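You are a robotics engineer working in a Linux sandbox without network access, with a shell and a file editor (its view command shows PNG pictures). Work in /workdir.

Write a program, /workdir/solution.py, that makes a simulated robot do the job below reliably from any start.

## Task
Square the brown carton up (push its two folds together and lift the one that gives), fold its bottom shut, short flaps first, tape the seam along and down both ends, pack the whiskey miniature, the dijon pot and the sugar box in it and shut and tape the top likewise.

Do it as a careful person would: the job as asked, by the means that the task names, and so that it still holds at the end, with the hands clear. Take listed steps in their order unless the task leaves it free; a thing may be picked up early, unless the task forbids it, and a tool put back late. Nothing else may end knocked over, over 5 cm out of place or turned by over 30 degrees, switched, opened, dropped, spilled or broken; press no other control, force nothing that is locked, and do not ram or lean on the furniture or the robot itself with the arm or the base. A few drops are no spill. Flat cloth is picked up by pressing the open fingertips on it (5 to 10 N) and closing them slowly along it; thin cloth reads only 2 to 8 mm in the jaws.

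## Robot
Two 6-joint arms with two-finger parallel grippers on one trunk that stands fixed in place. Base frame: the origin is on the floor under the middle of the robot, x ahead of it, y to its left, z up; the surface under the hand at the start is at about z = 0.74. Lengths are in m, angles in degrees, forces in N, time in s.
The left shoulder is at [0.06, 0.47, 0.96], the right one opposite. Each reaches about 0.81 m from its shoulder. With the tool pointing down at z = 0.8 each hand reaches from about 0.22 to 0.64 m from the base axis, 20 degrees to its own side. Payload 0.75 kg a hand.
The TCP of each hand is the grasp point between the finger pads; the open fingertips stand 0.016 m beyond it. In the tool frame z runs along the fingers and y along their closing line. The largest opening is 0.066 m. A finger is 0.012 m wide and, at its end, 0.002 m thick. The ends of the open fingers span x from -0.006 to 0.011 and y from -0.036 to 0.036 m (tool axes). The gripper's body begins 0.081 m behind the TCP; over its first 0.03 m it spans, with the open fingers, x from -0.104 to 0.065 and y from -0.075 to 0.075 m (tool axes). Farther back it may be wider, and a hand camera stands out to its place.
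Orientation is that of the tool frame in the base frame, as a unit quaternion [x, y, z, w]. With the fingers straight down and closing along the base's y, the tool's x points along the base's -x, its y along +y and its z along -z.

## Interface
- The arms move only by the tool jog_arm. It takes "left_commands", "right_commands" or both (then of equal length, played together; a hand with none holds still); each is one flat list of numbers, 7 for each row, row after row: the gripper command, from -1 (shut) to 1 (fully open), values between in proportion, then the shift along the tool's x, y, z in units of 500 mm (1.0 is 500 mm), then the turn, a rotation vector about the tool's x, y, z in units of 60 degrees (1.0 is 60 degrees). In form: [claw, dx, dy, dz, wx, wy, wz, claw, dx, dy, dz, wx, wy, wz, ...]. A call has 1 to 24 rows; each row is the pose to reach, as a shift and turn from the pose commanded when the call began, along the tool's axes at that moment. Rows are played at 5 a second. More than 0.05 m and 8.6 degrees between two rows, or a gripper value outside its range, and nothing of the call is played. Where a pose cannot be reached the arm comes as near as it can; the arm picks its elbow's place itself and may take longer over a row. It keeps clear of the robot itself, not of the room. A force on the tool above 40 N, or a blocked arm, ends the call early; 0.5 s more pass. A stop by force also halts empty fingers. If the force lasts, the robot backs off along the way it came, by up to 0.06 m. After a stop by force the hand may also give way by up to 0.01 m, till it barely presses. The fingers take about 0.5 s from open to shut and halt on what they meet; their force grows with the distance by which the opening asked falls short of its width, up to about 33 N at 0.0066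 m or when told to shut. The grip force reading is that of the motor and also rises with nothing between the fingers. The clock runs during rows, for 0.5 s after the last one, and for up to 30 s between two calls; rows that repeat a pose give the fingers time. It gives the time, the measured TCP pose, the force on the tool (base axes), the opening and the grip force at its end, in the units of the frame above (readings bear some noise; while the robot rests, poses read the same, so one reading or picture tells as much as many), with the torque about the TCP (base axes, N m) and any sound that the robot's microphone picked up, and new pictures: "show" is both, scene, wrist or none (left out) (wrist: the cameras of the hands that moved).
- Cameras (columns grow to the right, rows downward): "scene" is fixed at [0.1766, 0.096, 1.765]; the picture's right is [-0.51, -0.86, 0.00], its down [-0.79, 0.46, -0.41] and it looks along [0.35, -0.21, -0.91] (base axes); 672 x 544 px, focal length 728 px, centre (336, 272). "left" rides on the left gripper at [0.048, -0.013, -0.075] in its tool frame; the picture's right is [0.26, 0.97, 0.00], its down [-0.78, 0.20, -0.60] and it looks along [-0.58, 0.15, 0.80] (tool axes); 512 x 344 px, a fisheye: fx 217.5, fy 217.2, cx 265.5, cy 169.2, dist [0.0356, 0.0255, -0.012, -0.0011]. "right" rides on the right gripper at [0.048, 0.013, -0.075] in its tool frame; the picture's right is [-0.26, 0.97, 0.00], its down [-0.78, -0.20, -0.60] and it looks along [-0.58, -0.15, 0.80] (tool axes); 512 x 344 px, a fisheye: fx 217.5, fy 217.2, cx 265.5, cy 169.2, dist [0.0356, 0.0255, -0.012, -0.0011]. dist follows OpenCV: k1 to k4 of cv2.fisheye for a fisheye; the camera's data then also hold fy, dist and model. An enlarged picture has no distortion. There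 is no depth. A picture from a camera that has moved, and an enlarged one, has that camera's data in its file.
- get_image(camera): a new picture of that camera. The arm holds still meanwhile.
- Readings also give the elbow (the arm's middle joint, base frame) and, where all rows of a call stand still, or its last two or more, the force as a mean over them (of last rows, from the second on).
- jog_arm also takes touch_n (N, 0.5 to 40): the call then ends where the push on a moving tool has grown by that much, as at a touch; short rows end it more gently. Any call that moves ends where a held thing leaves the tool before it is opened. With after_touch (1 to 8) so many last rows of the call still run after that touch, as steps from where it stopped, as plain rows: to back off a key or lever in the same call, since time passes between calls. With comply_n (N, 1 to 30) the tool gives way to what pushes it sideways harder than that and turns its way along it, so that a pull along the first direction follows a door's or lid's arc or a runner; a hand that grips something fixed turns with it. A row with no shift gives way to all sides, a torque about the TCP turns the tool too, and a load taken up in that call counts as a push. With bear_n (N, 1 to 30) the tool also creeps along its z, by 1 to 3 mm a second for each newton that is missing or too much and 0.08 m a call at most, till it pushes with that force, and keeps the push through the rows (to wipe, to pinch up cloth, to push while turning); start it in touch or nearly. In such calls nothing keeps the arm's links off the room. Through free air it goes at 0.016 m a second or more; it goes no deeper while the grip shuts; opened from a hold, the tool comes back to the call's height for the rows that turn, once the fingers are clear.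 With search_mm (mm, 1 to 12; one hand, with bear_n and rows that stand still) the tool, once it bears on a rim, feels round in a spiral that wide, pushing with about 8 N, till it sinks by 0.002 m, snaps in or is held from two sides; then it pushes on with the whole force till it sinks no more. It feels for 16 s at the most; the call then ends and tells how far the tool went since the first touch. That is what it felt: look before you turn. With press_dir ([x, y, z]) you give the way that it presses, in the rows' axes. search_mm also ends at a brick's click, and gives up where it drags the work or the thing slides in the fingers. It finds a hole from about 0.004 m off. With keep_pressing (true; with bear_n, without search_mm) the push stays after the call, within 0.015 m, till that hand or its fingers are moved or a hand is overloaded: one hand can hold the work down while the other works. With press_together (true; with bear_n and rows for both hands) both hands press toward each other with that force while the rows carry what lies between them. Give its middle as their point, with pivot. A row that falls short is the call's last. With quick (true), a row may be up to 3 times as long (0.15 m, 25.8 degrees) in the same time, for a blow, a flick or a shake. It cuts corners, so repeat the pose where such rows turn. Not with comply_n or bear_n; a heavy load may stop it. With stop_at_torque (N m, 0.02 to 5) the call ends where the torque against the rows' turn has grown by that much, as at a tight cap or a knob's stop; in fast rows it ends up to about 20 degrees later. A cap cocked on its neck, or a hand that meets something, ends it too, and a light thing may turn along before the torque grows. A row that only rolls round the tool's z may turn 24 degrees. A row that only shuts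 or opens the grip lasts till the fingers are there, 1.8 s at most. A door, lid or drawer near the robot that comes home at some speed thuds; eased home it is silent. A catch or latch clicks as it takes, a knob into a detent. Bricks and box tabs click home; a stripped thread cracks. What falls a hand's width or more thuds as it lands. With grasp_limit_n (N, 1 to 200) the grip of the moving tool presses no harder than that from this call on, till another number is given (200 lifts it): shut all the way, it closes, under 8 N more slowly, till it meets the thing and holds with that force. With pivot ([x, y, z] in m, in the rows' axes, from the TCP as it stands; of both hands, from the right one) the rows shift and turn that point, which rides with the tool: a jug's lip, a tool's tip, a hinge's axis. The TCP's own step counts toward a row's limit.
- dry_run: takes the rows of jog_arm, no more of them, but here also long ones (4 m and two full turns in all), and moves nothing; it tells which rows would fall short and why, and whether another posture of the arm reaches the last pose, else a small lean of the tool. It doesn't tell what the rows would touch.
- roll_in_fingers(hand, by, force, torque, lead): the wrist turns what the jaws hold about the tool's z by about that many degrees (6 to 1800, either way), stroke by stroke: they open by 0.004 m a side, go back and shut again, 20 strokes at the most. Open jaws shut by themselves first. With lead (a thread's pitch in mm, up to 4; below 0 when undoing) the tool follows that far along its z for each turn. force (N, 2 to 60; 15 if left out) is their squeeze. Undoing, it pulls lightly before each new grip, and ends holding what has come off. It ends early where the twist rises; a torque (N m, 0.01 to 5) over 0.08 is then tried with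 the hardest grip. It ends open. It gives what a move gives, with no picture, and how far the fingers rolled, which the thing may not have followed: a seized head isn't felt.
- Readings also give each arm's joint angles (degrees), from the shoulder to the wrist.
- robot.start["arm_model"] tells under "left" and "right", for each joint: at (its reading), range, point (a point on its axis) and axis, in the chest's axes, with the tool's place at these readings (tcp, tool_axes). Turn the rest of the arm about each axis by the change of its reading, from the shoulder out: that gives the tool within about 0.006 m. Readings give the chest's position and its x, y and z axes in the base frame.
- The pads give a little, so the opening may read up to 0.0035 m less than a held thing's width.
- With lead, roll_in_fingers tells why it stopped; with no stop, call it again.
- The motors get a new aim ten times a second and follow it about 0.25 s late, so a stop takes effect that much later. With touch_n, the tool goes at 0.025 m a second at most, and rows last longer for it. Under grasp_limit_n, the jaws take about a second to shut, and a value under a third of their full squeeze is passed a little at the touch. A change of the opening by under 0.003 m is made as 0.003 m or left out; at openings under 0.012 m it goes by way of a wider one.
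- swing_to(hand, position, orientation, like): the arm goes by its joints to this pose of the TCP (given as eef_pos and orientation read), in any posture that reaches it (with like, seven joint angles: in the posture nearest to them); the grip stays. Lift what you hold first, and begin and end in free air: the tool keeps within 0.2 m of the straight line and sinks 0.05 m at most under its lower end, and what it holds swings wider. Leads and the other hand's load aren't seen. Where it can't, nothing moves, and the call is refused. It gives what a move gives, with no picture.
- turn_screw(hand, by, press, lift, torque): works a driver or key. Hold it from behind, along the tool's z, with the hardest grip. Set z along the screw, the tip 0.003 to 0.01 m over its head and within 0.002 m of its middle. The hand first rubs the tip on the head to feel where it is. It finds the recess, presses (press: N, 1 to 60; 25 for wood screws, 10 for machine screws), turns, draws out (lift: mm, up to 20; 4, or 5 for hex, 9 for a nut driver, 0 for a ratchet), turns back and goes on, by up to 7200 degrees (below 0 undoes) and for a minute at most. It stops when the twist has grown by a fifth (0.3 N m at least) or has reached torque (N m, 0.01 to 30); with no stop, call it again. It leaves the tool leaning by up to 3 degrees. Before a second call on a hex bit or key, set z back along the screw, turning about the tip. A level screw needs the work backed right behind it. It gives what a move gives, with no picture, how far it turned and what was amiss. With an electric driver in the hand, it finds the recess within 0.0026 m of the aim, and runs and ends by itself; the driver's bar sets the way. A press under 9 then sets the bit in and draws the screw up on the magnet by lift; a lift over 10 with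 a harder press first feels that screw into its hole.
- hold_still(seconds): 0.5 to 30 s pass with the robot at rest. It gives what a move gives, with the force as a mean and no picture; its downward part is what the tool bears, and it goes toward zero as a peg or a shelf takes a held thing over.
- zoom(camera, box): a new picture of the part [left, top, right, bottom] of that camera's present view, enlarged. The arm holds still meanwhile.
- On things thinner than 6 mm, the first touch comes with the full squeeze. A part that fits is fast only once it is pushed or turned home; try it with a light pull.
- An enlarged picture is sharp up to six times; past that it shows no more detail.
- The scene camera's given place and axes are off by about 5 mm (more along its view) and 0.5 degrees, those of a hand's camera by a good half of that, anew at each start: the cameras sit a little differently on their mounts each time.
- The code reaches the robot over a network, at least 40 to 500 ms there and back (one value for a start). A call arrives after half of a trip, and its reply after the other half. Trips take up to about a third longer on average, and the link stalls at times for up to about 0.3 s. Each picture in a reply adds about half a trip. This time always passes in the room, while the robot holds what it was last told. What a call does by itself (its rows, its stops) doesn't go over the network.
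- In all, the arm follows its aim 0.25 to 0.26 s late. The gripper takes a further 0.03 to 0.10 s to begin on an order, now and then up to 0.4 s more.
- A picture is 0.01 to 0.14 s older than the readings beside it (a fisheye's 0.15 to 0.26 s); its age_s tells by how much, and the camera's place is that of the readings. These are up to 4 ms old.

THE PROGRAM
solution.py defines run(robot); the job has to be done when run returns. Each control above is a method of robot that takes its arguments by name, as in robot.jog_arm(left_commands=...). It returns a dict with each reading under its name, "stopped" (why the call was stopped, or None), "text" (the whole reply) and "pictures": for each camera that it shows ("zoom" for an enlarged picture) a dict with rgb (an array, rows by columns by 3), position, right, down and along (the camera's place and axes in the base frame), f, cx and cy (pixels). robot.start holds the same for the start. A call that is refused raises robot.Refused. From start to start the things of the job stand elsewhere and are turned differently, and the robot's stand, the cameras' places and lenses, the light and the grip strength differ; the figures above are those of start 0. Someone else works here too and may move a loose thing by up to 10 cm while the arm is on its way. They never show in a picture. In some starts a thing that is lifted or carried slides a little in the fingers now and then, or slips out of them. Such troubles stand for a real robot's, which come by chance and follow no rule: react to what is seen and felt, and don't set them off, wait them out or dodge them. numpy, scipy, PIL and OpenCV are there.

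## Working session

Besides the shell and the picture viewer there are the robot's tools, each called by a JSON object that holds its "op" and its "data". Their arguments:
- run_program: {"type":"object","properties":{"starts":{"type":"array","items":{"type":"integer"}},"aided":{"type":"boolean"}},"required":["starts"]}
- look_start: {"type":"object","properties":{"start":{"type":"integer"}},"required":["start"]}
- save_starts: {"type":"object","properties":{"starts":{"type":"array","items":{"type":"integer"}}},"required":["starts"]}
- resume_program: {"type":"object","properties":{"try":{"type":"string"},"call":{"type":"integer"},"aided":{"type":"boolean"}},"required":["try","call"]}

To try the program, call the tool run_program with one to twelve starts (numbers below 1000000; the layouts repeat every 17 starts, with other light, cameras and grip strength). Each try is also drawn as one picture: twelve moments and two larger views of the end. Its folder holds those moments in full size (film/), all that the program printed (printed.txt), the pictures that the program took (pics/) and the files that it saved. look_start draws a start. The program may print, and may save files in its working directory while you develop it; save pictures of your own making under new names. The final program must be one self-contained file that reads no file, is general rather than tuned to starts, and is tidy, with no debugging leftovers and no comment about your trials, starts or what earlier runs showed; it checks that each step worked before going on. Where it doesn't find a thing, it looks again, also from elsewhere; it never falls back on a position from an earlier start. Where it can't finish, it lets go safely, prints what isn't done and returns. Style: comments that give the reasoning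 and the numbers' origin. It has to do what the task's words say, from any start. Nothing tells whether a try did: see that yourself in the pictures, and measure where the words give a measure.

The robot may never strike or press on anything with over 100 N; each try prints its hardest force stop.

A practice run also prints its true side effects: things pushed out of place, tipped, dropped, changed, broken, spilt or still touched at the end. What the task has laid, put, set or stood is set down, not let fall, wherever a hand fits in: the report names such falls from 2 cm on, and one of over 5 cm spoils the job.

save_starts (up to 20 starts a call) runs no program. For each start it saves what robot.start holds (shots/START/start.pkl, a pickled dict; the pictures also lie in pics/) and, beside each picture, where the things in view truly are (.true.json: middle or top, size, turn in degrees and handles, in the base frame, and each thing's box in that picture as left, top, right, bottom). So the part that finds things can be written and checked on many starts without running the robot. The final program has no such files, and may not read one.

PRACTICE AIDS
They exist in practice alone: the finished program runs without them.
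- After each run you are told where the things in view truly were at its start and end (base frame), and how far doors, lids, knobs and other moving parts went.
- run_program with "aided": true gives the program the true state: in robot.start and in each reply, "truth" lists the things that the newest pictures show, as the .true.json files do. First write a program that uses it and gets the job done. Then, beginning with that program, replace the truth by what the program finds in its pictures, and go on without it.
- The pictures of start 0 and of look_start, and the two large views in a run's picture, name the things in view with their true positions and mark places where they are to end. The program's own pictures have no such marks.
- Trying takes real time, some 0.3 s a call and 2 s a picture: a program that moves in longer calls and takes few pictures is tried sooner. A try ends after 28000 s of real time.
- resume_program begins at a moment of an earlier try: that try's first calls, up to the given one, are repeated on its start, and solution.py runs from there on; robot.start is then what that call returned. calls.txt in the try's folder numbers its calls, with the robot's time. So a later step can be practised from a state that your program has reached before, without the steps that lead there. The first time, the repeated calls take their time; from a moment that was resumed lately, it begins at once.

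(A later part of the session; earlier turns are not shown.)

```bash
cd /workdir; cat dev/base.py
```

```text
import re, os, sys, time, json, pickle
import numpy as np, cv2
from scipy.spatial.transform import Rotation as Rot
np.set_printoptions(precision=4, suppress=True, linewidth=170)
X,Y,Z=np.eye(3)
def unit(v):
    v=np.asarray(v,float); return v/np.linalg.norm(v)
def pose(p,R=np.eye(3)):
    T=np.eye(4); T[:3,:3]=R; T[:3,3]=p; return T
def rot(axis,deg):
    x,y,z=unit(axis); K=np.array([[0,-z,y],[z,0,-x],[-y,x,0]]); a=np.radians(deg)
    return np.eye(3)+np.sin(a)*K+(1-np.cos(a))*K@K
def inv(T):
    return pose(-T[:3,:3].T@T[:3,3],T[:3,:3].T)
def aim(z,y):
    """tool axes: fingers along z, closing line as near to y as can be"""
    z=unit(z); x=unit(np.cross(y,z)); return np.column_stack([x,np.cross(z,x),z])
def shift(T,d):
    return pose(T[:3,3]+np.asarray(d,float),T[:3,:3])
def about(T,point,axis,deg):
    R=rot(axis,deg); point=np.asarray(point,float); return pose(point+R@(T[:3,3]-point),R@T[:3,:3])
def put(T,P): return np.asarray(P,float)@T[:3,:3].T+T[:3,3]
def rv(R): return np.degrees(Rot.from_matrix(R).as_rotvec())
def blend(A,B,t):
    return pose(A[:3,3]+(B[:3,3]-A[:3,3])*t, A[:3,:3]@Rot.from_rotvec(np.radians(rv(A[:3,:3].T@B[:3,:3]))*t).as_matrix())
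def gap(A,B):
    return np.linalg.norm(A[:3,3]-B[:3,3]), np.linalg.norm(rv(A[:3,:3].T@B[:3,:3]))
def tip(p,R): return pose(np.asarray(p,float)-0.016*R[:,2],R)
DOWN=aim(-Z,Y)
SIDES=('left','right')
SGN={'left':-1.0,'right':1.0}
SHOULDER={'left':np.array([0.06,0.47,0.96]),'right':np.array([0.06,-0.47,0.96])}
L1,L2,L3,OFF=0.3058,0.300,0.200,11.23
LO=np.array([-175,-104,2,-175,-105,-175.]); HI=np.array([175,70,178,175,126,175.])
def fk(h,q,parts=False):
    s=SGN[h]; A=rot(Z,s*q[0])
    e=SHOULDER[h]+A@rot(Y,q[1]+OFF)@Z*L1
    F=A@rot(Y,q[1]+q[2]); w=e+F@Z*L2
    G=F@rot(Z,s*q[3]); R=G@rot(Y,q[4])@rot(Z,s*q[5])
    T=pose(w+R@Z*L3,R)
    return (T,e,w,A,F,G) if parts else T
def ik(h,T,near=None,flip=None):
    s=SGN[h]; w=T[:3,3]-L3*T[:3,2]-SHOULDER[h]
    az=np.degrees(np.arctan2(w[1],w[0])); r=np.hypot(w[0],w[1]); d=np.linalg.norm(w)
    if d>L1+L2-1e-4: return None
    th=np.degrees(np.arctan2(r,w[2]))
    a=np.degrees(np.arccos((L1**2+d*d-L2**2)/(2*L1*d))); b=np.degrees(np.arccos((L2**2+d*d-L1**2)/(2*L2*d)))
    q2=th-a-OFF; q4=th+b-q2
    M=(rot(Z,az)@rot(Y,q2+q4)).T@T[:3,:3]
    q6=np.degrees(np.arctan2(np.hypot(M[0,2],M[1,2]),M[2,2]))
    q5=np.degrees(np.arctan2(M[1,2],M[0,2])); q7=np.degrees(np.arctan2(M[2,1],-M[2,0]))
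    wrap=lambda v:(v+180)%360-180
    sols=[np.array([s*az,q2,q4,s*q5,q6,s*q7]),np.array([s*az,q2,q4,s*wrap(q5+180),-q6,s*wrap(q7+180)])]
    if flip is not None: return sols[flip]
    if near is None: return sols[0]
    for q in sols: q[[3,5]]=near[[3,5]]+wrap(q[[3,5]]-near[[3,5]])
    return min(sols,key=lambda q:np.abs(q-near).sum())
def band(h,q):
    """middle and half width of reading minus command"""
    s=SGN[h]; T,e,w,A,F,G=fk(h,q,True); c=w+0.09*T[:3,2]
    ax=[s*Z,A@Y,A@Y,s*F@Z,G@Y,s*T[:3,2]]; pt=[SHOULDER[h],SHOULDER[h],e,w,w,w]
    tau=np.array([sum(m*ax[j]@np.cross(P-pt[j],-Z) for P,k,m in ((e,1,8.8),(w,2,6.9),(c,4,7.8)) if j<=k) for j in range(6)])
    return np.array([0,0.18,-0.12,0.03,0,0])+np.array([0,0.142,0.125,0.45,0.45,0])*tau, np.array([0.19,0.58,0.3,0.24,0.24,0.18])+np.array([0,0.068,0.035,0,0,0])*np.abs(tau)
def seq(w): return [w] if isinstance(w,np.ndarray) and w.ndim==2 else list(w)
class Bot:
    def __init__(s,robot):
        s.r=robot; s.last=robot.start; s.n=0; s.mem={}
        s.cmd={h:s.slack(h) for h in SIDES}; s.want={h:s.at(h) for h in SIDES}
        s.side={h:np.zeros(6) for h in SIDES}; s.trim={h:np.zeros(6) for h in SIDES}
        s.grip={h:float(np.clip(s.last[h+'_opening']/0.033-1,-1,1)) for h in SIDES}
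        s.truth={}
        s.note(robot.start)
    def note(s,r):
        if 'left_eef_pos' in r: s.last=r
        s.fresh={t['name'].replace('brown carton ',''):t for t in r.get('truth',[])}
        s.truth.update(s.fresh)
        return r
    def call(s,name,**kw):
        s.n+=1
        return s.note(getattr(s.r,name)(**kw))
    def at(s,h):
        return pose(s.last[h+'_eef_pos'],Rot.from_quat(s.last[h+'_orientation']).as_matrix())
    def force(s,h): return np.array(s.last[h+'_force'])
    def opening(s,h): return s.last[h+'_opening']
    def q(s,h): return np.array(s.last[h+'_joint angles'])[[0,1,3,4,5,6]]
    def slack(s,h):
        q=ik(h,s.at(h),s.q(h))
        if q is None: q=s.q(h)
        return fk(h,q-band(h,q)[0])
    def tau(s,h):
        sg=SGN[h]; T,e,w,A,F,G=fk(h,s.q(h),True)
        ax=[sg*Z,A@Y,A@Y,sg*F@Z,G@Y,sg*T[:3,2]]; pt=[SHOULDER[h],SHOULDER[h],e,w,w,w]
        return np.array([ax[j]@(np.cross(T[:3,3]-pt[j],s.force(h))+s.last[h+'_torque']) for j in range(6)])
    def anchor(s,h):
        s.want[h]=s.at(h); q=ik(h,s.want[h],s.q(h)); qc=ik(h,s.cmd[h],s.q(h))
        if q is None or qc is None: return
        mid,half=band(h,q); e=q-qc
        s.side[h]=np.clip((mid-e)/half,-1,1)
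        s.trim[h]=np.clip(e-(mid-half*s.side[h]),-1.5,1.5)
    def swing(s,h,T,like=None):
        kw={} if like is None else dict(like=[float(v) for v in np.insert(like,2,0)])
        r=s.call('swing_to',hand=h,position=T[:3,3].tolist(),orientation=Rot.from_matrix(T[:3,:3]).as_quat().tolist(),**kw)
        s.cmd[h]=T.copy(); s.anchor(h); return r
    def lead(s,h,wants):
        out=[]; qp=ik(h,s.want[h],s.q(h)); side=s.side[h]; trim=s.trim[h]
        if qp is None: qp=s.q(h)
        for T in wants:
            q=ik(h,T,qp)
            if q is None: out.append((T,T,side,trim)); continue
            side=np.clip(side+(q-qp)/0.12,-1,1); trim=trim*np.exp(-np.abs(q-qp)/8); mid,half=band(h,q)
            out.append((fk(h,q-(mid-half*side+trim)),T,side,trim)); qp=q
        return out
    def go(s,left=None,right=None,gl=None,gr=None,step=0.028,turn=5.5,hold=0,**kw):
        way={h:seq(w) for h,w in (('left',left),('right',right)) if w is not None}
        for h,g in (('left',gl),('right',gr)):
            if g is not None:
                s.grip[h]=g; way.setdefault(h,[s.want[h]])
        n=max(len(w) for w in way.values())
        for h in way: way[h]=[s.want[h]]+way[h]+[way[h][-1]]*(n-len(way[h]))
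        rows={h:[] for h in way}
        for i in range(n):
            k=1
            for h,w in way.items():
                d,a=gap(w[i],w[i+1]); k=max(k,int(np.ceil(d/step-1e-6)),int(np.ceil(a/turn-1e-6)))
            for h,w in way.items(): rows[h]+=[blend(w[i],w[i+1],(j+1)/k) for j in range(k)]
        for h in rows: rows[h]=s.lead(h,rows[h]+[rows[h][-1]]*hold)
        i=0
        while i<len(next(iter(rows.values()))):
            prev={h:(rows[h][i-1] if i else (s.cmd[h],s.want[h])) for h in rows}
            if any(d>0.048 or a>8.3 for d,a in (gap(prev[h][0],rows[h][i][0]) for h in rows)):
                for h in rows: rows[h].insert(i,(blend(prev[h][0],rows[h][i][0],.5),blend(prev[h][1],rows[h][i][1],.5),*rows[h][i][2:]))
            else: i+=1
        N=i; show=kw.pop('show',None)
        parts=int(np.ceil(N/24)); size=int(np.ceil(N/parts))
        for a in range(0,N,size):
            args=dict(kw)
            for h in rows:
                flat=[]
                for T,*_ in rows[h][a:a+size]:
                    D=inv(s.cmd[h])@T
                    flat+=[s.grip[h],*(D[:3,3]/0.5),*(rv(D[:3,:3])/60)]
                args[h+'_commands']=[float(v) for v in flat]
            if show and a+size>=N: args['show']=show
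            r=s.call('jog_arm',**args)
            if r['stopped']:
                if 'as was asked' not in r['stopped']: print('  stopped:',r['stopped'][11:85])
                for h in rows:
                    s.cmd[h]=s.slack(h)
                    s.anchor(h)
                return r
            extra=[l for l in r['text'].split('\n') if not l.startswith(('left_','right_','time_s','chest','left joints allow','right joints allow','stops so far'))]
            if extra: print('  >>',extra)
            for h in rows:
                s.cmd[h],s.want[h],s.side[h],s.trim[h]=rows[h][min(N,a+size)-1]
                if h+' hand out of reach' in r['text']: s.cmd[h]=s.want[h]=s.at(h); s.side[h]=s.trim[h]=np.zeros(6); return r
        return r
    def by(s,left=None,right=None,**kw):
        return s.go(**{h:shift(s.want[h],d) for h,d in (('left',left),('right',right)) if d is not None},**kw)
    def settle(s,*hands,tol=0.0015,n=3,**kw):
        goal={h:s.want[h] for h in hands}
        for i in range(n):
            way={h:T for h,T in goal.items() if gap(s.at(h),T)[0]>tol}
            if not way: return
            for h in way: s.anchor(h)
            if s.go(**way,**kw)['stopped']: return
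    def reach(s,left=None,right=None,**kw):
        r=s.go(left=left,right=right,**kw)
        if not r['stopped']: s.settle(*[h for h,w in (('left',left),('right',right)) if w is not None])
    def show(s,h,tag=''):
        m=s.at(h); c=s.want[h]
        print(f'{tag} {h[0]} p={m[:3,3].round(3)} e={(1000*(m[:3,3]-c[:3,3])).round(0)} F={s.force(h).round(0)} o={s.opening(h)}')
    def look(s,show='both',hands=SIDES):
        return s.go(**{h:s.want[h] for h in hands},show=show)
    def pic(s,cam='scene'):
        return s.call('get_image',camera=cam)['pictures'][cam]
    def zoom(s,Xw,half,cam='scene'):
        p=s.scene0; u=project(p,Xw); h=half*p['f']/np.linalg.norm(np.asarray(Xw)-p['position'])
        return s.call('zoom',camera=cam,box=[float(max(0,u[0]-h*1.235)),float(max(0,u[1]-h)),float(min(672,u[0]+h*1.235)),float(min(544,u[1]+h))])['pictures']['zoom']
    def angles(s):
        return ' '.join(sorted(k.replace(' flap','').replace(' bottom','B').replace(' top','T').replace(' wall','W')+f'={t["now"]:.0f}' for k,t in s.fresh.items() if 'now' in t))
    def save(s,tag):
        pickle.dump({k:v for k,v in s.__dict__.items() if k not in ('r','last','fresh')},open(f'/workdir/state/{tag}.pkl','wb'))
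        print('SAVED',tag,'call',s.n,'t',s.last['time_s'])
def project(p,P):
    d=np.asarray(P,float)-p['position']; x,y,z=d@p['right'],d@p['down'],d@p['along']
    if p.get('model')=='fisheye':
        r=np.hypot(x,y); th=np.arctan2(r,z); k=p['dist']
        s=th*(1+k[0]*th**2+k[1]*th**4+k[2]*th**6+k[3]*th**8)/np.maximum(r,1e-9)
        return np.stack([p['cx']+p['f']*x*s,p['cy']+p['fy']*y*s],-1)
    return np.stack([p['cx']+p['f']*x/z,p['cy']+p['f']*y/z],-1)
def start(robot,tag=None):
    b=Bot(robot)
    if tag is None:
        b.scene0={k:v for k,v in robot.start['pictures']['scene'].items() if k!='rgb'}; return b
    t=b.truth; b.__dict__.update(pickle.load(open(f'/workdir/state/{tag}.pkl','rb'))); b.truth.update(t); return b
def rays(p,U):
    U=np.asarray(U,float); x=(U[...,0]-p['cx'])/p['f']; y=(U[...,1]-p['cy'])/p.get('fy',p['f'])
    if p.get('model')=='fisheye':
        rd=np.hypot(x,y); th=rd.copy(); k=p['dist']
        for _ in range(8): th=rd/(1+k[0]*th**2+k[1]*th**4+k[2]*th**6+k[3]*th**8)
        s=np.sin(th)/np.maximum(rd,1e-9); x,y,z=x*s,y*s,np.cos(th)
    else: z=np.ones_like(x)
    d=x[...,None]*p['right']+y[...,None]*p['down']+z[...,None]*p['along']
    return d/np.linalg.norm(d,axis=-1,keepdims=True)
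def on_plane(p,U,z):
    d=rays(p,U); return p['position']+d*((z-p['position'][2])/d[...,2])[...,None]
def loadpic(f):
    from PIL import Image
    p={k:(np.array(v) if isinstance(v,list) else v) for k,v in json.load(open(f.replace('.png','.json'))).items()}
    p['rgb']=np.array(Image.open(f).convert('RGB')); return p
def gun_true(b,h='right',P=False):
    """roller frame in the world from the truth: x to the nose, y to the blade side, z along the roller"""
    t=b.fresh.get('red tape gun')
    if t is None: return None
    c=np.array(t['centre']); d=c-np.array(t['handles'][0]); y=b.at(h)[:3,1]
    if y@d<0: y=-y
    n=unit(np.cross(d,y)); ex=rot(n,-np.degrees(np.arctan2(0.017,0.094)))@unit(d); R=np.column_stack([ex,np.cross(n,ex),n])
    G=pose(c+R@[0.1425,-0.0515,0],R)
    if P: print('   roller',G[:3,3].round(3),'nose',ex.round(2),'in tool',(inv(b.at(h))@G)[:3,3].round(3))
    return G
```

```bash
cd /workdir; cat dev/steps.py; cat solution.py
```

```text
from base import *
GOODS=('whiskey miniature','dijon pot','sugar box')
def ang(b):
    for k in ('left wall','right wall'):
        if k in b.fresh: return b.fresh[k]['now']
def clear_true(b):
    names=sorted(GOODS,key=lambda n:-b.truth[n]['centre'][1])
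    for n,dest in zip(names,([0.36,0.6],[0.46,0.58],[0.42,0.48])):
        t=b.truth[n]; p=np.array(t['centre']); rad=unit([*(p-SHOULDER['left'])[:2],0]); y=np.cross(Z,rad)
        if n=='sugar box':
            y2=rot(Z,t['yaw'])@Y; y=y2*np.sign(y2@y)
        r=np.hypot(*(p-SHOULDER['left'])[:2]); R=aim(-Z,y); tilt=np.clip((r-0.5)/0.2*55,0,40)
        if n=='sugar box': tilt*=np.sign(-R[:,0]@rad)
        R=rot(y,-tilt)@R
        P=pose([p[0],p[1],t['foot_top_z'][0]+0.04],R)
        b.go(left=shift(P,[0,0,0.12]),gl=1); b.reach(left=P); b.go(gl=-1,hold=3)
        b.by(left=[0,0,0.1])
        a=np.degrees(np.arctan2(dest[1]-.47,dest[0]-.06)-np.arctan2(rad[1],rad[0]))
        Q=pose([*dest,0.782],rot(Z,a)@R)
        b.go(left=shift(Q,[0,0,0.1])); b.go(left=Q,step=0.015); b.go(gl=1,hold=2); b.by(left=[0,0,0.12])
def touch(b,h,d=0.03,n=6):
    b.by(**{h:[0,0,-0.004]},step=0.004)
    return b.by(**{h:[0,0,-d]},step=0.003,touch_n=n)
def drag_true(b,to):
    c=np.array(b.truth['back wall']['centre'])
    RR=rot(X,20)@DOWN
    p=np.array([c[0],c[1]+0.1,0.765])
    b.go(right=tip(p+[0,0,0.05],RR),gr=-1); b.go(right=tip(p+[0,0,0.015],RR)); touch(b,'right'); b.by(right=[0,0,-0.001])
    b.by(right=[to[0]-c[0],to[1]-0.14-c[1],0],step=0.015); b.by(right=[0,0,0.06],show='wrist')
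def square_true(b,hh=0.008,push=0.055):
    c=np.array(b.truth['back wall']['centre']); x=c[0]; A=c[1]+0.24; C=c[1]-0.1
    L=lambda y,z,t=35: tip([x,y,z],rot(X,-t)@DOWN)
    R=lambda y,z,t=35: tip([x,y,z],rot(X,t)@DOWN)
    b.go(left=L(A+0.012,0.85),right=R(C-0.015,0.85),gl=-1,gr=-1)
    b.reach(left=L(A+0.012,0.775),right=R(C-0.015,0.775))
    z={}
    for h,F in (('left',L),('right',R)):
        touch(b,h); z[h]=0.752+b.at(h)[2,3]-F(0,0.752)[2,3]
    print(z)
    b.go(left=L(A+0.012,z['left']-0.001))
    zr=z['right']+hh; y0=C-0.005
    b.reach(right=R(y0-0.01,zr+0.004)); b.reach(right=R(y0,zr))
    b.go(right=R(C+push,zr),step=0.006,show='wrist'); print(ang(b),b.force('right').round(0),b.truth['back wall']['centre'])
    b.by(right=[0,0,0.022],step=0.004,show='wrist'); print('lift',ang(b),b.force('right').round(0))
    def arc(th):
        o=np.interp(th,[10,30],[push,0.04])
        return R(C+o+0.14*(1-np.cos(np.radians(th))),zr-0.003+0.14*np.sin(np.radians(th)),np.interp(th,[20,80],[35,45]))
    for th in (20,35,60,80):
        b.go(right=arc(th),step=0.008,show='wrist'); print(th,ang(b),b.force('right').round(0))
    la=lambda f: L(A+0.012-0.2*(1-np.cos(np.radians(f))),z['left']+0.2*np.sin(np.radians(f)),np.interp(f,[0,20],[35,45]))
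    for f in (10,25,35,42,46):
        b.go(left=la(f),right=arc(min(88,80+f/3)),step=0.008,show='wrist'); print(f,ang(b),b.force('left').round(0),b.force('right').round(0))
    b.go(left=[la(f) for f in (40,30,20,10)],step=0.008,show='wrist'); print(ang(b))
    b.go(left=shift(la(2),[0,0.005,0]),right=shift(arc(84),[0,-0.01,0]),step=0.008,show='wrist'); print(ang(b))
    b.by(left=[0,0.04,0.02],right=[0,-0.04,0.02],step=0.008,show='both'); print('free',ang(b),b.truth['back wall']['centre'],b.truth['left wall']['centre'])
def chk(h,Ts,tag='',near=None):
    qs=[]; Ts=seq(Ts); P=[Ts[0]]
    for A,B in zip(Ts,Ts[1:]): P+=[blend(A,B,t) for t in np.linspace(0,1,9)[1:]]
    for T in P:
        q=ik(h,T,near)
        if q is None: print(tag,h,'OUT',T[:3,3].round(3)); return
        qs.append(q); near=q
    qs=np.array(qs); bad=((qs<LO)|(qs>HI)).any()
    print(tag,h,'LIMIT' if bad else 'ok',' '.join(f'{a:.0f}..{b:.0f}' for a,b in zip(qs.min(0),qs.max(0))))
def box_true(b):
    """carton frame: origin in the middle of the walls, x along the long walls (to the left wall), y front->back wall, z bottom->top"""
    T=b.fresh; g=lambda k:np.array(T[k]['centre'])
    walls={'left':'left wall','right':'right wall','back':'back wall','front':'brown carton'}
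    have={k:g(v) for k,v in walls.items() if v in T}
    if 'left' in have and 'right' in have: c=(have['left']+have['right'])/2; ex=unit(have['left']-have['right'])
    else: c=ex=None
    ez=None
    for k in ('left wall','right wall','back wall'):
        if k in T: ez=-np.array(T[k]['axis'])
    if c is None:
        f=[v for k,v in T.items() if k.startswith(('back ','front ')) and 'flap' in k]
        if not f or ez is None: return None
        s={'back bottom':-1,'front bottom':1,'back top':1,'front top':-1}[f[0]['name'][13:-5]]
        ex=s*np.array(f[0]['axis']); ey=np.cross(ez,ex)
        c=np.mean([have[k]-o for k,o in (('left',0.1018*ex),('right',-0.1018*ex),('back',0.0718*ey),('front',-0.0718*ey)) if k in have],0)
    ez=unit(ez-ex*(ez@ex)); return pose(c,np.column_stack([ex,np.cross(ez,ex),ez]))
def hold_pose(h,c,roll,tilt,gap_,yaw=0):
    """open fingertips on the carton's end walls; roll turns about y"""
    s=-SGN[h]
    R=rot(Y,roll)@rot(X,-s*-tilt)@aim(-s*Y,s*X)
    T=tip(np.asarray(c)+s*gap_*Y,R)
    return about(T,c,Z,yaw)
def stand_true(b,to):
    b.look('wrist'); B=box_true(b); c=B[:3,3]; print(B.round(3))
    H=lambda c,r,t,g: {h:hold_pose(h,c,r,t,g) for h in SIDES}
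    b.by(left=[0,0.03,0.1],right=[0,-0.03,0.0],gl=1,gr=-1)
    b.go(**H(c+[0,0,0.05],0,30,0.16))
    b.reach(**H(c,0,12,0.125))
    b.go(**H(c,0,12,0.095),step=0.004,show='both'); b.show('left'); b.show('right'); print(b.angles())
    to=np.array([*to,0.873])
    W=[H(p,r,t,0.095) for p,r,t in ((c+[0,0,0.03],0,8),(to+[0,0,0.05],0,0),(to+[0,0,0.05],30,0),(to+[0,0,0.05],60,0),(to+[0,0,0.05],90,0),(to+[0,0,0.01],90,0))]
    b.go(**{h:[w[h] for w in W] for h in SIDES},step=0.012,show='both'); b.show('left'); b.show('right'); print(b.angles(),box_true(b).round(3))
    b.go(**H(to-[0,0,0.002],90,0,0.095),step=0.004)
    b.go(**H(to,90,0,0.14),step=0.008,show='both'); print(b.angles(),box_true(b).round(3))
def short_true(b,B,tops=(135,),r=0.048):
    up=Z; ex=B[:3,0]; rim=B[:3,3]+Z*0.047
    def F(h,a,off=0.006):
        s=-SGN[h]; out=s*ex*np.sign(ex[1]); ax=np.cross(out,Z)   # turning up about ax goes inward
        piv=rim+out*0.100; Rf=rot(ax,a)
        t=np.interp(a,[0,45,90,135],[70,55,40,35])
        z=-(np.cos(np.radians(t))*Z+np.sin(np.radians(t))*out); R=aim(z,ax)
        if R[2,0]<0: R=aim(z,-ax)
        return tip(piv+Rf@(r*Z+off*out),R)
    return F
def flap_pose(B,out,half,hz,a,off=0.006,r=0.048,along=0.0,tilts=(70,55,40,35)):
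    out=unit(out); ax=np.cross(out,Z); piv=B[:3,3]+Z*hz+out*half+along*ax
    t=np.interp(a,[0,45,90,135],tilts)
    z=-(np.cos(np.radians(t))*Z+np.sin(np.radians(t))*out); R=aim(z,ax)
    if R[2,0]<0: R=aim(z,-ax)
    return tip(piv+rot(ax,a)@(r*Z+off*out),R)
def flat(v): return unit([v[0],v[1],0])
def toward(v,d): v=flat(v); return v*np.sign(v@d)
def yaw_true(b,to):
    b.look('wrist'); B=box_true(b); c=B[:3,3]; out=toward(B[:3,1],-X)
    P=pose(c+out*0.0718+Z*(0.051+0.05),aim(-Z,-out))
    a=np.degrees(np.arctan2(-1,0)-np.arctan2(out[1],out[0]))%360
    Q=shift(about(P,c,Z,a),[to[0]-c[0],to[1]-c[1],0.002])
    chk('right',[b.want['right'],shift(P,[0,0,0.05]),P,Q],near=b.q('right'))
    b.by(left=[0,0.1,0.05],right=[0,0,0.08])
    b.go(right=shift(P,[0,0,0.05]),gr=1); b.reach(right=P); b.go(gr=-1,hold=2)
    b.go(right=[shift(about(P,c,Z,a*t),[(to[0]-c[0])*t,(to[1]-c[1])*t,0.003]) for t in np.linspace(0,1,7)],step=0.012)
    b.go(gr=0.5,hold=2); b.by(right=[0,0,0.05],show='wrist'); print(b.angles(),box_true(b).round(3))
GRIP=pose([-0.200,0.0345,-0.003],DOWN)
def gun_pose(nose,th,ph):
    R=rot(Z,-ph)@rot(Y,th); t=np.radians(th)
    return pose([nose[0],nose[1],0.752+0.029*np.cos(t)+0.011*np.sin(t)],R)
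def gun_take(b):
    b.go(right=pose([0.40,-0.45,0.95],DOWN),gr=1,show='wrist')
    c=np.array(b.truth['red tape gun']['centre']); n=c[:2]+[0.1425,-0.0515]
    P=gun_pose(n,0,0)@GRIP
    b.go(right=shift(P,[0,0,0.06]),gr=0.4); b.reach(right=P); b.go(gr=-1,hold=3,show='wrist'); gun_true(b,P=True)
    m=np.array([0.42,n[1]]); k=np.array([0.42,max(n[1],-0.52)])
    W=[(n,t,0) for t in (5,10,20,30,40)]+[(m,40,0)]+[(m,40,p) for p in range(10,91,10)]+[(k,40,90)]+[(k,t,90) for t in range(45,91,5)]
    W=[gun_pose(*w)@GRIP for w in W]; chk('right',W,near=b.q('right'))
    for a,z in ((0,5),(5,6),(6,15),(15,26)):
        b.go(right=W[a:z],step=0.015,show='wrist'); gun_true(b,P=True)
    b.by(right=[0,0,0.1],show='both'); gun_true(b,P=True); b.show('right')
    return W
class Tape:
    def __init__(s,b,Tg=None):
        s.b=b; B=box_true(b); s.c=B[:3,3]; s.ex=toward(B[:3,0],X); s.ey=np.cross(Z,s.ex)
        s.Tg=inv(pose([-0.196,-0.029,-0.009],DOWN)) if Tg is None else Tg
        s.R0=np.column_stack([-Z,s.ex,-s.ey])
    def P(s,u,w,psi,v=0): return pose(s.c+s.ex*u+s.ey*v+Z*(0.053+w),rot(s.ey,-psi)@s.R0)@s.Tg
    def rep(s,tag):
        b=s.b; g=gun_true(b); B=box_true(b); hd=b.last['text'].count('rip')
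        if g is None: print(tag,'no gun'); return
        c=s.c if B is None else B[:3,3]
        d=g[:3,3]-c; a=b.at('right'); a=a@inv(s.Tg)
        print(tag,np.round([d@s.ex,d@s.ey,d[2]-0.053],3),'psi',round(np.degrees(np.arctan2(g[:3,0]@s.ex,-g[2,0]))),round(np.degrees(np.arctan2(a[:3,0]@s.ex,-a[2,0]))),'F',b.force('right').round(0),'o',b.opening('right'),'box',(1000*(c-s.c)).round(0))
def view(b,h,eye,c,half=100):
    eye=np.asarray(eye,float); z=unit(c-eye); R=aim(z,np.cross(Z,z))
    if R[2,0]<0: R=R@rot(Z,180)
    R=R@rot(Y,50); T=pose(eye-R@[0.048,0,-0.075],R)
    b.go(**{h:T},show='wrist'); p=b.last['pictures'][h]; u=project(p,c)
    b.call('zoom',camera=h,box=[float(v) for v in (max(0,u[0]-half),max(0,u[1]-half*.7),min(512,u[0]+half),min(344,u[1]+half*.7))])
def view(b,h,eye,c,half=70,via=None):
    eye=np.asarray(eye,float); z=unit(c-eye); R0=aim(z,np.cross(Z,z))
    if R0[2,0]<0: R0=R0@rot(Z,180)
    R=R0@rot(Y,15); T=pose(eye-R@[0.048,0,-0.075],R)
    q=ik(h,T,flip=0)
    if via is not None: b.go(**{h:pose(via,b.want[h][:3,:3])})
    b.swing(h,shift(T,[0,0,0.05]),like=q); b.go(**{h:T},show='wrist'); p=b.last['pictures'][h]; u=project(p,c)
    b.call('zoom',camera=h,box=[float(v) for v in (max(0,u[0]-half),max(0,u[1]-half*.7),min(512,u[0]+half),min(344,u[1]+half*.7))])
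def inspect(b,c,ex):
    ey=np.cross(Z,ex)
    b.by(left=[0,0.06,0.08],gl=1)
    view(b,'left',c-ex*0.21+ey*0.12+Z*0.09,c-ex*0.1+Z*0.03,55)
    b.by(left=[0,0.08,0.12])
    view(b,'left',c+ex*0.17+ey*0.17+Z*0.07,c+ex*0.1+Z*0.03,45)
import sys; sys.path.insert(0,'/workdir/dev')
from steps import *
def run(robot):
    b=start(robot,'armed')
    A={h:[] for h in SIDES}
    for k in range(6):
        b.by(left=[0.006*(-1)**k,0.006*(-1)**(k//2),-0.003],right=[0,0,0],step=0.004,hold=2)
        b.go(right=about(b.want['right'],b.want['right'][:3,3],[1,(-1)**k,0],12*(-1)**(k//2)),hold=2)
        for h in SIDES: A[h].append((b.tau(h),ik(h,b.at(h),b.q(h))-ik(h,b.cmd[h],b.q(h)),band(h,b.q(h))[0]))
    for h in SIDES:
        for t,e,m in A[h]: print(h[0],t.round(2),(e-m).round(2))
```

```bash
cd /workdir; cat src/a_geometry.py src/c_fit.py; cat dev/vt.py
```

```text
import cv2
import numpy as np
from scipy.spatial.transform import Rotation

# ---------------------------------------------------------------------------
# Geometry. Poses are 4x4 matrices, lengths in m, angles in degrees.
# ---------------------------------------------------------------------------

X, Y, Z = np.eye(3)
FINGERTIP = 0.016  # the fingertips stand this far beyond the TCP


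class Trouble(Exception):
    """A step could not be done; the message says which."""


def sin(deg):
    return np.sin(np.radians(deg))


def cos(deg):
    return np.cos(np.radians(deg))


def norm(v):
    return float(np.linalg.norm(v))


def unit(v):
    return np.asarray(v, float) / np.linalg.norm(v)


def level(v):
    """The horizontal direction of a vector."""
    return unit([v[0], v[1], 0.0])


def heading(v):
    return float(np.degrees(np.arctan2(v[1], v[0])))


def wrap(angle, period=360.0):
    return (angle + period / 2) % period - period / 2


def rot(axis, deg):
    x, y, z = unit(axis)
    K = np.array([[0, -z, y], [z, 0, -x], [-y, x, 0]])
    return np.eye(3) + sin(deg) * K + (1 - cos(deg)) * K @ K


def rotvec(R):
    return Rotation.from_matrix(R).as_rotvec(degrees=True)


def from_rotvec(v):
    return Rotation.from_rotvec(np.array(v, float), degrees=True).as_matrix()


def pose(p=(0, 0, 0), R=np.eye(3)):
    T = np.eye(4)
    T[:3, :3], T[:3, 3] = R, p
    return T


def inv(T):
    return pose(-T[:3, :3].T @ T[:3, 3], T[:3, :3].T)


def put(T, points):
    """Points given in the frame T, in the frame that T is given in."""
    return np.asarray(points, float) @ T[:3, :3].T + T[:3, 3]


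def shift(T, d):
    return pose(T[:3, 3] + np.asarray(d, float), T[:3, :3])


def about(T, point, axis, deg):
    R = rot(axis, deg)
    return pose(point + R @ (T[:3, 3] - point), R @ T[:3, :3])


def blend(A, B, t):
    turn = from_rotvec(t * rotvec(A[:3, :3].T @ B[:3, :3]))
    return pose(A[:3, 3] + t * (B[:3, 3] - A[:3, 3]), A[:3, :3] @ turn)


def apart(A, B):
    """Distance and angle between two poses."""
    return norm(A[:3, 3] - B[:3, 3]), norm(rotvec(A[:3, :3].T @ B[:3, :3]))


def aim(z, y):
    """Tool axes with the fingers along z and the closing line as near to y as can be."""
    z = unit(z)
    x = unit(np.cross(y, z))
    return np.column_stack([x, np.cross(z, x), z])


def tip_at(p, R):
    """The TCP pose that puts the middle of the fingertips at p."""
    return pose(np.asarray(p, float) - FINGERTIP * R[:, 2], R)


DOWN = aim(-Z, Y)


# ---------------------------------------------------------------------------
# Cameras
# ---------------------------------------------------------------------------

def project(pic, points):
    """Pixel (column, row) of points in a picture."""
    d = np.asarray(points, float) - pic['position']
    x, y, z = d @ pic['right'], d @ pic['down'], d @ pic['along']
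    if pic.get('model') == 'fisheye':
        r = np.maximum(np.hypot(x, y), 1e-9)
        t = np.minimum(np.arctan2(r, z), 1.5)
        k = pic['dist']
        s = t * (1 + k[0] * t**2 + k[1] * t**4 + k[2] * t**6 + k[3] * t**8) / r
    else:
        s = 1 / np.maximum(z, 1e-3)
    return np.stack([pic['cx'] + pic['f'] * x * s, pic['cy'] + pic.get('fy', pic['f']) * y * s], -1)


def rays(pic, pixels):
    """Unit directions in which pixels look."""
    pixels = np.asarray(pixels, float)
    x = (pixels[..., 0] - pic['cx']) / pic['f']
    y = (pixels[..., 1] - pic['cy']) / pic.get('fy', pic['f'])
    z = np.ones_like(x)
    if pic.get('model') == 'fisheye':
        r = t = np.maximum(np.hypot(x, y), 1e-9)
        k = pic['dist']
        for _ in range(8):
            t = r / (1 + k[0] * t**2 + k[1] * t**4 + k[2] * t**6 + k[3] * t**8)
        x, y, z = x * np.sin(t) / r, y * np.sin(t) / r, np.cos(t)
    d = x[..., None] * pic['right'] + y[..., None] * pic['down'] + z[..., None] * pic['along']
    return d / np.linalg.norm(d, axis=-1, keepdims=True)


def on_plane(pic, pixels, z):
    """Where pixels meet the level plane at height z."""
    d = rays(pic, pixels)
    return pic['position'] + d * ((z - pic['position'][2]) / np.minimum(d[..., 2], -1e-3))[..., None]


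def moved(pic, T):
    """The picture with its camera carried along by the rigid motion T."""
    axes = {k: T[:3, :3] @ pic[k] for k in ('right', 'down', 'along')}
    return {**pic, **axes, 'position': put(T, pic['position'])}


def in_view(pic, pixels, margin=2):
    rows, cols = pic['rgb'].shape[:2]
    u, v = pixels[..., 0], pixels[..., 1]
    return (u >= margin) & (u < cols - 1 - margin) & (v >= margin) & (v < rows - 1 - margin)


# ---------------------------------------------------------------------------
# Fitting wire models to the edges in a picture
# ---------------------------------------------------------------------------

class Edges:
    """How far each pixel is from an edge, for each of twelve edge directions."""

    BINS = 12

    def __init__(self, pic, mask=None):
        rgb = pic['rgb'].astype(np.float32)
        # Logarithms make a step count the same in sun and shade.
        img = np.log(rgb + 20)
        self.rows, self.cols = rgb.shape[:2]
        near = True if mask is None else cv2.dilate(mask.astype(np.uint8), np.ones((7, 7), np.uint8)) > 0
        v, u = np.mgrid[-10:11, -10:11].astype(np.float32)
        strength = []
        for i in range(self.BINS):
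            c, s = cos(180 * i / self.BINS), sin(180 * i / self.BINS)
            across, along = u * c + v * s, v * c - u * s
            # A long, narrow derivative: straight edges add up, grain and corrugation do not.
            kernel = across * np.exp(-across**2 / 2.4 - along**2 / 28)
            step = cv2.filter2D(img, -1, kernel / np.abs(kernel).sum() * 2)
            strength.append(np.sqrt((step**2).mean(2)))
        strongest = np.max(strength, 0)
        self.dist = np.empty((2, self.BINS, self.rows, self.cols), np.float32)
        for i, g in enumerate(strength):
            c, s = cos(180 * i / self.BINS), sin(180 * i / self.BINS)
            ridge = near & (g > 0.8 * strongest)
            for sign in (1, -1):
                move = np.float32([[1, 0, sign * c], [0, 1, sign * s]])
                ridge &= g >= cv2.warpAffine(g, move, (self.cols, self.rows))
            for k, least in enumerate((0.05, 0.14)):  # faint and clear steps in brightness
                free = (~(ridge & (g > least))).astype(np.uint8)
                self.dist[k, i] = cv2.distanceTransform(free, cv2.DIST_L2, 3)

    def support(self, pixels, tangents, blur):
        """0 to 1 for each point: does an edge of its direction pass within about blur pixels?"""
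        normal = np.degrees(np.arctan2(tangents[:, 0], -tangents[:, 1]))
        i = np.round(normal * self.BINS / 180).astype(int) % self.BINS
        u = np.clip(np.round(pixels[..., 0]), 0, self.cols - 1).astype(int)
        v = np.clip(np.round(pixels[..., 1]), 0, self.rows - 1).astype(int)
        d = np.minimum(self.dist[:, i, v, u], 200)
        return np.exp(-0.5 * (d / blur)**2).mean(0)


def wire(edges, model, x):
    """Pixels and directions of the model points that can be seen, and which these are."""
    pic, points, tangents, seen = model(x, True)
    pixels = project(pic, points)
    seen = seen & in_view(pic, pixels)
    return pixels[seen], (project(pic, points + 0.001 * tangents) - pixels)[seen], seen


def match(edges, model, x, blur=1.6):
    """The share of the model's outline that lies on edges."""
    pixels, tangents, _ = wire(edges, model, x)
    return float(edges.support(pixels, tangents, blur).mean()) if len(pixels) >= 8 else 0.0


def fit(edges, model, start, spread, blur=10.0, tries=2):
    """The model's numbers that lay its outline best on the edges, and the match.

    model(x, hide) gives the camera, points on its edges, their directions and
    which are seen. The search draws many candidates about the estimate, keeps
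    the best and narrows down, while the edges count from ever nearer.
    """
    start, spread = np.asarray(start, float), np.asarray(spread, float)
    free = np.flatnonzero(spread)
    random = np.random.default_rng(0)
    best = (-1.0, 0.0, start)
    for attempt in range(tries):
        mean, cov = np.zeros(len(free)), np.eye(len(free))
        x = start.copy()
        for step, width in enumerate(np.geomspace(blur / (1 + attempt), 1.2, 18)):
            pixels, tangents, seen = wire(edges, model, x)
            if len(pixels) < 8:
                break
            slopes = []
            for j in free:
                nudged = x.copy()
                nudged[j] += 0.05 * spread[j]
                pic, points, _, _ = model(nudged, False)
                slopes.append((project(pic, points[seen]) - pixels).ravel() / 0.05)
            draws = random.multivariate_normal(np.zeros(len(free)), cov, 1200 if step < 3 else 400)
            draws[0] = 0
            places = pixels + (draws @ np.array(slopes)).reshape(len(draws), -1, 2)
            score = edges.support(places, tangents, width).mean(1) - 0.004 * ((mean + draws)**2).sum(1)
            elite = draws[np.argsort(-score)[:30]]
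            mean = mean + elite.mean(0)
            cov = 0.6 * np.atleast_2d(np.cov(elite.T)) + 0.4 * cov
            x[free] = start[free] + mean * spread[free]
        quality = match(edges, model, x)
        best = max(best, (quality - 0.004 * mean @ mean, quality, x), key=lambda b: b[0])
    return best[2], best[1]


# ---------------------------------------------------------------------------
# The carton. Its frame lies in the middle of the four walls, x along the long
# walls, z toward the end that is being worked on.
# ---------------------------------------------------------------------------

CARD = 0.0035                 # thickness
LONG, SHORT = 0.1018, 0.0718  # from the middle to the middle of the end and side walls
HINGE_LONG, HINGE_SHORT = 0.0505, 0.0465  # from the middle to the flaps' creases
FLAP = 0.071
SIDE_OF = {'far': X, 'near': -X, 'left': Y, 'right': -Y}


def card_mask(rgb):
    """Pixels of a warm, moderately saturated colour: card, tape and, alas, wood."""
    r, g, b = np.moveaxis(cv2.blur(rgb, (3, 3)).astype(np.float32) + 1, 2, 0)
    return (b < 0.78 * r) & (g < 1.02 * r) & (g > 0.5 * r) & (b < 0.92 * g) & (r > 35)


def panels(skew, upper, lower):
    """Walls and flaps as (middle, hinge direction, direction away from it, half sizes, skipped edges).

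    upper and lower hold the flaps' angles in the order of SIDE_OF: 0 is in line
    with the wall, 90 is shut.
    """
    across = np.array([sin(skew), cos(skew), 0])
    out = []
    for i, side in enumerate(SIDE_OF.values()):
        if i < 2:
            middle, u, half, hinge = side * LONG, across, 0.07, HINGE_SHORT
        else:
            middle, u, half, hinge = side[1] * SHORT * across, X, 0.1, HINGE_LONG
        normal = np.cross(u, Z)
        normal *= np.sign(normal @ side)
        # A crease shows as an edge only once it is well bent.
        out.append((middle, u, Z, half, hinge, (abs(lower[i]) < 25, abs(upper[i]) < 25)))
        for end, angle in ((Z, upper[i]), (-Z, lower[i])):
            v = cos(angle) * end - sin(angle) * normal
            out.append((middle + hinge * end + v * FLAP / 2, u, v, half - 0.003, FLAP / 2, (True, False)))
    return out


def _panel_samples():
    """Points on the rim of a unit panel: (u, v, face), the edge's direction and its outward normal."""
    rows = []
    for face in (-1, 1):
        for s in (-1, 1):
            rows += [(t, s, face, 1, 0, 0, s) for t in np.linspace(-0.92, 0.92, 14)]
            rows += [(s, t, face, 0, 1, s, 0) for t in np.linspace(-0.85, 0.85, 7)]
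    return np.array(rows, float)


RIM = _panel_samples()


def carton_wire(T, plates, eye=None):
    """Points on the carton's edges, their directions and, given an eye, which it can see."""
    middle, u, v, hu, hv, skip = (np.array(column) for column in zip(*plates))
    n = np.cross(u, v)
    axes = np.stack([u, v, n], 1)
    size = np.stack([hu, hv, np.full(len(hu), CARD / 2)], 1)
    points = middle[:, None] + (RIM[None, :, :3] * size[:, None]) @ axes
    tangents = RIM[:, 3:5] @ axes[:, :2]
    seen = None
    if eye is not None:
        eye = put(inv(T), eye)
        sight = eye - points
        face = (sight * n[:, None]).sum(2) * RIM[:, 2] > 0
        rim = (sight * (RIM[:, 5:7] @ axes[:, :2])).sum(2) > 0
        seen = (face | rim) & ~(skip[:, :1] & (RIM[:, 6] < 0)) & ~(skip[:, 1:] & (RIM[:, 6] > 0))
        for k in range(len(plates)):
            p, e = (points - middle[k]) @ axes[k].T, axes[k] @ (eye - middle[k])
            t = p[..., 2] / np.where(np.abs(p[..., 2] - e[2]) < 1e-9, 1e-9, p[..., 2] - e[2])
            hit = p + t[..., None] * (e - p)
            hidden = (t > 0) & (t < 1) & (np.abs(hit[..., 0]) < hu[k] + 0.002) & (np.abs(hit[..., 1]) < hv[k] + 0.002)
            hidden[k] = False
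            seen &= ~hidden
        seen = seen.ravel()
    return put(T, points.reshape(-1, 3)), tangents.reshape(-1, 3) @ T[:3, :3].T, seen
import json,time,sys,glob
from PIL import Image
for f in sorted(glob.glob('/workdir/src/[ac]_*.py')): exec(open(f).read())
np.set_printoptions(precision=4,suppress=True,linewidth=170)
def loadpic(f):
    p={k:(np.array(v) if isinstance(v,list) else v) for k,v in json.load(open(f.replace('.png','.json'))).items()}
    p['rgb']=np.array(Image.open(f).convert('RGB')); return p
def overlay(pic,E,model,xs,out):
    im=pic['rgb'].copy()
    for x,col in zip(xs[::-1],((0,255,0),(255,0,255))):
        px,tg,_=wire(E,model,x)
        for u in px: cv2.circle(im,(int(round(u[0])),int(round(u[1]))),1,col,-1)
    Image.fromarray(im).save(out)
```

View /workdir/start0/pics/000_scene.png

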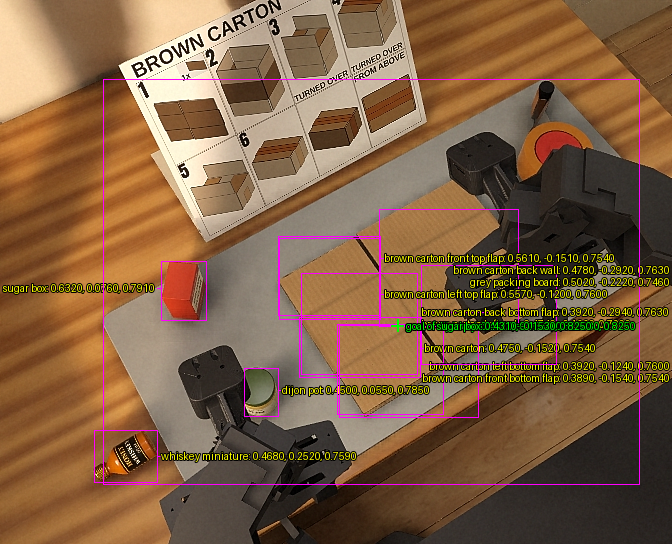

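```bash
cd /workdir; ls runs/042_start5 runs/042_start5/pics | head -50; cat runs/042_start5/printed.txt | tail -30; cat last.sh lastpics.sh mont.py; tail -5 runs/042_start5/calls.txt | cut -c1-200
```

```text
runs/042_start5:
calls.txt
film
film.png
pics
printed.txt
solution.py

runs/042_start5/pics:
250_left.json
250_left.png
250_right.json
250_right.png
250_scene.json
250_scene.png
251_left.json
251_left.png
252_right.json
252_right.png
253_right.json
253_right.png
254_right.json
254_right.png
255_right.json
255_right.png
256_right.json
256_right.png
257_right.json
257_right.png
258_right.json
258_right.png
259_left.json
259_left.png
259_right.json
259_right.png
259_scene.json
259_scene.png
260_right.json
260_right.png
261_right.json
261_right.png
262_right.json
262_right.png
263_right.json
263_right.png
264_right.json
264_right.png
265_right.json
265_right.png
268_zoom.json
(-0.115, 0.02) [-0.099  0.001  0.011] psi 52 49 F [ 5.  7. -5.] o 0.022 box [0. 0. 0.]
  >> ['heard: rip']
(-0.135, 0.015) [-0.128 -0.003 -0.008] psi 57 57 F [1. 1. 3.] o 0.0216 box [0. 0. 0.]
(-0.135, 0.0) [-0.128 -0.002 -0.021] psi 57 57 F [2. 2. 3.] o 0.0216 box [0. 0. 0.]
(-0.12, 0) [-0.114 -0.003 -0.024] psi 57 57 F [-6. -9. -1.] o 0.0216 box [0. 0. 0.]
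(-0.105, 0) [-0.116 -0.002 -0.035] psi 53 56 F [-10.  -8.  -2.] o 0.0224 box [ 1. -1.  0.]
  >> ['heard: rip']
(-0.098, 0) [-0.116  0.    -0.043] psi 50 56 F [-10.  -8.  -2.] o 0.0226 box [ 1. -1.  0.]
(-0.098, -0.02) [-0.116 -0.001 -0.064] psi 49 55 F [-3.  1.  3.] o 0.0228 box [ 1. -1.  0.]
SAVED down call 205 t 401.1
(-0.115, -0.02) [-0.121 -0.006 -0.057] psi 52 57 F [  5.   9. -10.] o 0.0228 box [ 1. -1.  0.]
(-0.135, -0.02) [-0.141 -0.007 -0.057] psi 52 57 F [  4.   9. -11.] o 0.0228 box [ 1. -1.  0.]
(-0.155, -0.02) [-0.161 -0.008 -0.057] psi 52 58 F [  3.   9. -11.] o 0.0228 box [ 1. -1.  0.]
(-0.175, -0.02) [-0.185 -0.005 -0.054] psi 42 48 F [ -0.   1. -14.] o 0.0228 box [ 1. -1.  0.]
  >> ['heard: snap']
(-0.195, -0.02) [-0.21  -0.004 -0.052] psi 32 38 F [ -1.   1. -13.] o 0.0228 box [ 1. -1.  0.]
(-0.21, -0.02) [-0.229 -0.001 -0.047] psi 22 28 F [  0.   2. -13.] o 0.0228 box [ 1. -1.  0.]
  >> ['left hand out of reach, approached as far as the arm can: row 8 (row 8: joint 4 at its end (1 is at the shoulder); short by 0.014 m and 6.0 degrees)']
#!/bin/bash
ls -d /workdir/runs/* | sort -V | tail -${1:-1}
#!/bin/bash
# lastpics.sh n cols width [pattern]
D=${RUN:-$(/workdir/last.sh)}
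python3 /workdir/mont.py /workdir/v/a.png ${2:-3} ${3:-520} $(ls $D/pics/*.png | grep -E "${4:-.}" | tail -${1:-3})
tail -1 $D/calls.txt
#!/usr/bin/env python3
"""mont.py out cols width files... : montage"""
import sys
from PIL import Image, ImageDraw
import os
out,cols,w=sys.argv[1],int(sys.argv[2]),int(sys.argv[3]); fs=sys.argv[4:]
ims=[Image.open(f).convert('RGB') for f in fs]
ims=[i.resize((w,int(i.height*w/i.width)),Image.LANCZOS) for i in ims]
h=max(i.height for i in ims); rows=(len(ims)+cols-1)//cols
W=Image.new('RGB',(w*cols,h*rows))
for k,(i,f) in enumerate(zip(ims,fs)):
    d=ImageDraw.Draw(i); d.rectangle([0,0,7*len(os.path.basename(f)),12],fill=(0,0,0)); d.text((1,0),os.path.basename(f),fill=(255,255,0))
    W.paste(i,(w*(k%cols),h*(k//cols)))
W.save(out)
212 413.0 s jog_arm
213 414.3 s jog_arm
214 414.5 s zoom
215 416.9 s jog_arm
216 417.1 s zoom
```

```bash
cd /workdir; cat runs/042_start5/solution.py; python3 - <<'E'
import json,glob
f=sorted(glob.glob('shots/5/pics/*scene.true.json'))[0]
d=json.load(open(f))
d=d if isinstance(d,list) else d.get('things',d)
for t in d:
    if 'flap' not in t['name']: print({k:v for k,v in t.items() if k!='box'})
E
./lastpics.sh 1 1 500 zoom >/dev/null; python3 mont.py v/a.png 3 420 runs/042_start5/pics/259_scene.png runs/042_start5/pics/259_right.png runs/042_start5/pics/268_zoom.png
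```

```text
import sys; sys.path.insert(0,'/workdir/dev')
from steps import *
def run(robot):
    b=start(robot,'end')
    b.by(left=[0,0,-0.008],step=0.004,show='wrist'); t=Tape(b); P=t.P; e=0.1035; c,ex,ey=t.c,t.ex,t.ey
    for u,w,psi in ((-0.115,0.02,50),(-0.135,0.015,60),(-0.135,0.0,60),(-0.12,0,60),(-0.105,0,60),(-0.098,0,60),(-0.098,-0.02,60)):
        b.go(right=P(u,w,psi),step=0.004,show='wrist'); t.rep((u,w))
    b.look('both'); b.save('down')
    for u,w,psi in ((-0.115,-0.02,60),(-0.135,-0.02,60),(-0.155,-0.02,60),(-0.175,-0.02,50),(-0.195,-0.02,40),(-0.21,-0.02,30)):
        b.go(right=P(u,w,psi),step=0.006,show='wrist'); t.rep((u,w))
    b.go(right=P(-0.18,0.05,20,-0.2))
    b.by(left=[0,0.04,0.06],gl=1)
    b.zoom(c+[-0.09,0,0.03],0.07)
    view(b,'left',[0.20,0.0,0.99],c+[-0.1,0,0.03],90)
{'name': 'brown carton', 'centre': [0.472, -0.029, 0.754], 'size': [0.2, 0.101, 0.004], 'yaw': -90.0, 'tilt': 0, 'foot_top_z': [0.752, 0.755]}
{'name': 'whiskey miniature', 'centre': [0.428, 0.197, 0.792], 'size': [0.04, 0.04, 0.08], 'yaw': 85.0, 'tilt': 0, 'foot_top_z': [0.752, 0.832]}
{'name': 'brown carton inside', 'top': [0.428, -0.029, 0.825], 'size': [0.188, 0.128], 'yaw': -90.0}
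{'name': 'dijon pot', 'centre': [0.527, 0.25, 0.785], 'size': [0.052, 0.052, 0.066], 'yaw': -83.0, 'tilt': 0, 'foot_top_z': [0.752, 0.818]}
{'name': 'sugar box', 'centre': [0.621, 0.118, 0.791], 'size': [0.056, 0.04, 0.078], 'yaw': 100.0, 'tilt': 0, 'foot_top_z': [0.752, 0.83]}
{'name': 'brown carton back wall', 'centre': [0.472, -0.169, 0.763], 'moves': 'turns', 'axis': [-1.0, 0.01, 0.0], 'pivot': [0.471, -0.269, 0.761], 'now': 178.0, 'shut_open': [90.0, 0.0]}
{'name': 'brown carton left wall', 'centre': [0.472, 0.001, 0.76], 'moves': 'turns', 'axis': [-1.0, 0.01, 0.0], 'pivot': [0.472, -0.069, 0.761], 'now': 2.0, 'shut_open': [90.0, 0.0]}
{'name': 'grey packing board', 'centre': [0.497, -0.1, 0.746], 'size': [0.84, 0.37, 0.012], 'yaw': -90.0, 'tilt': 0, 'foot_top_z': [0.74, 0.752]}Traceback (most recent call last):
  File "/workdir/mont.py", line 9, in <module>
    h=max(i.height for i in ims); rows=(len(ims)+cols-1)//cols
ValueError: max() iterable argument is empty
```

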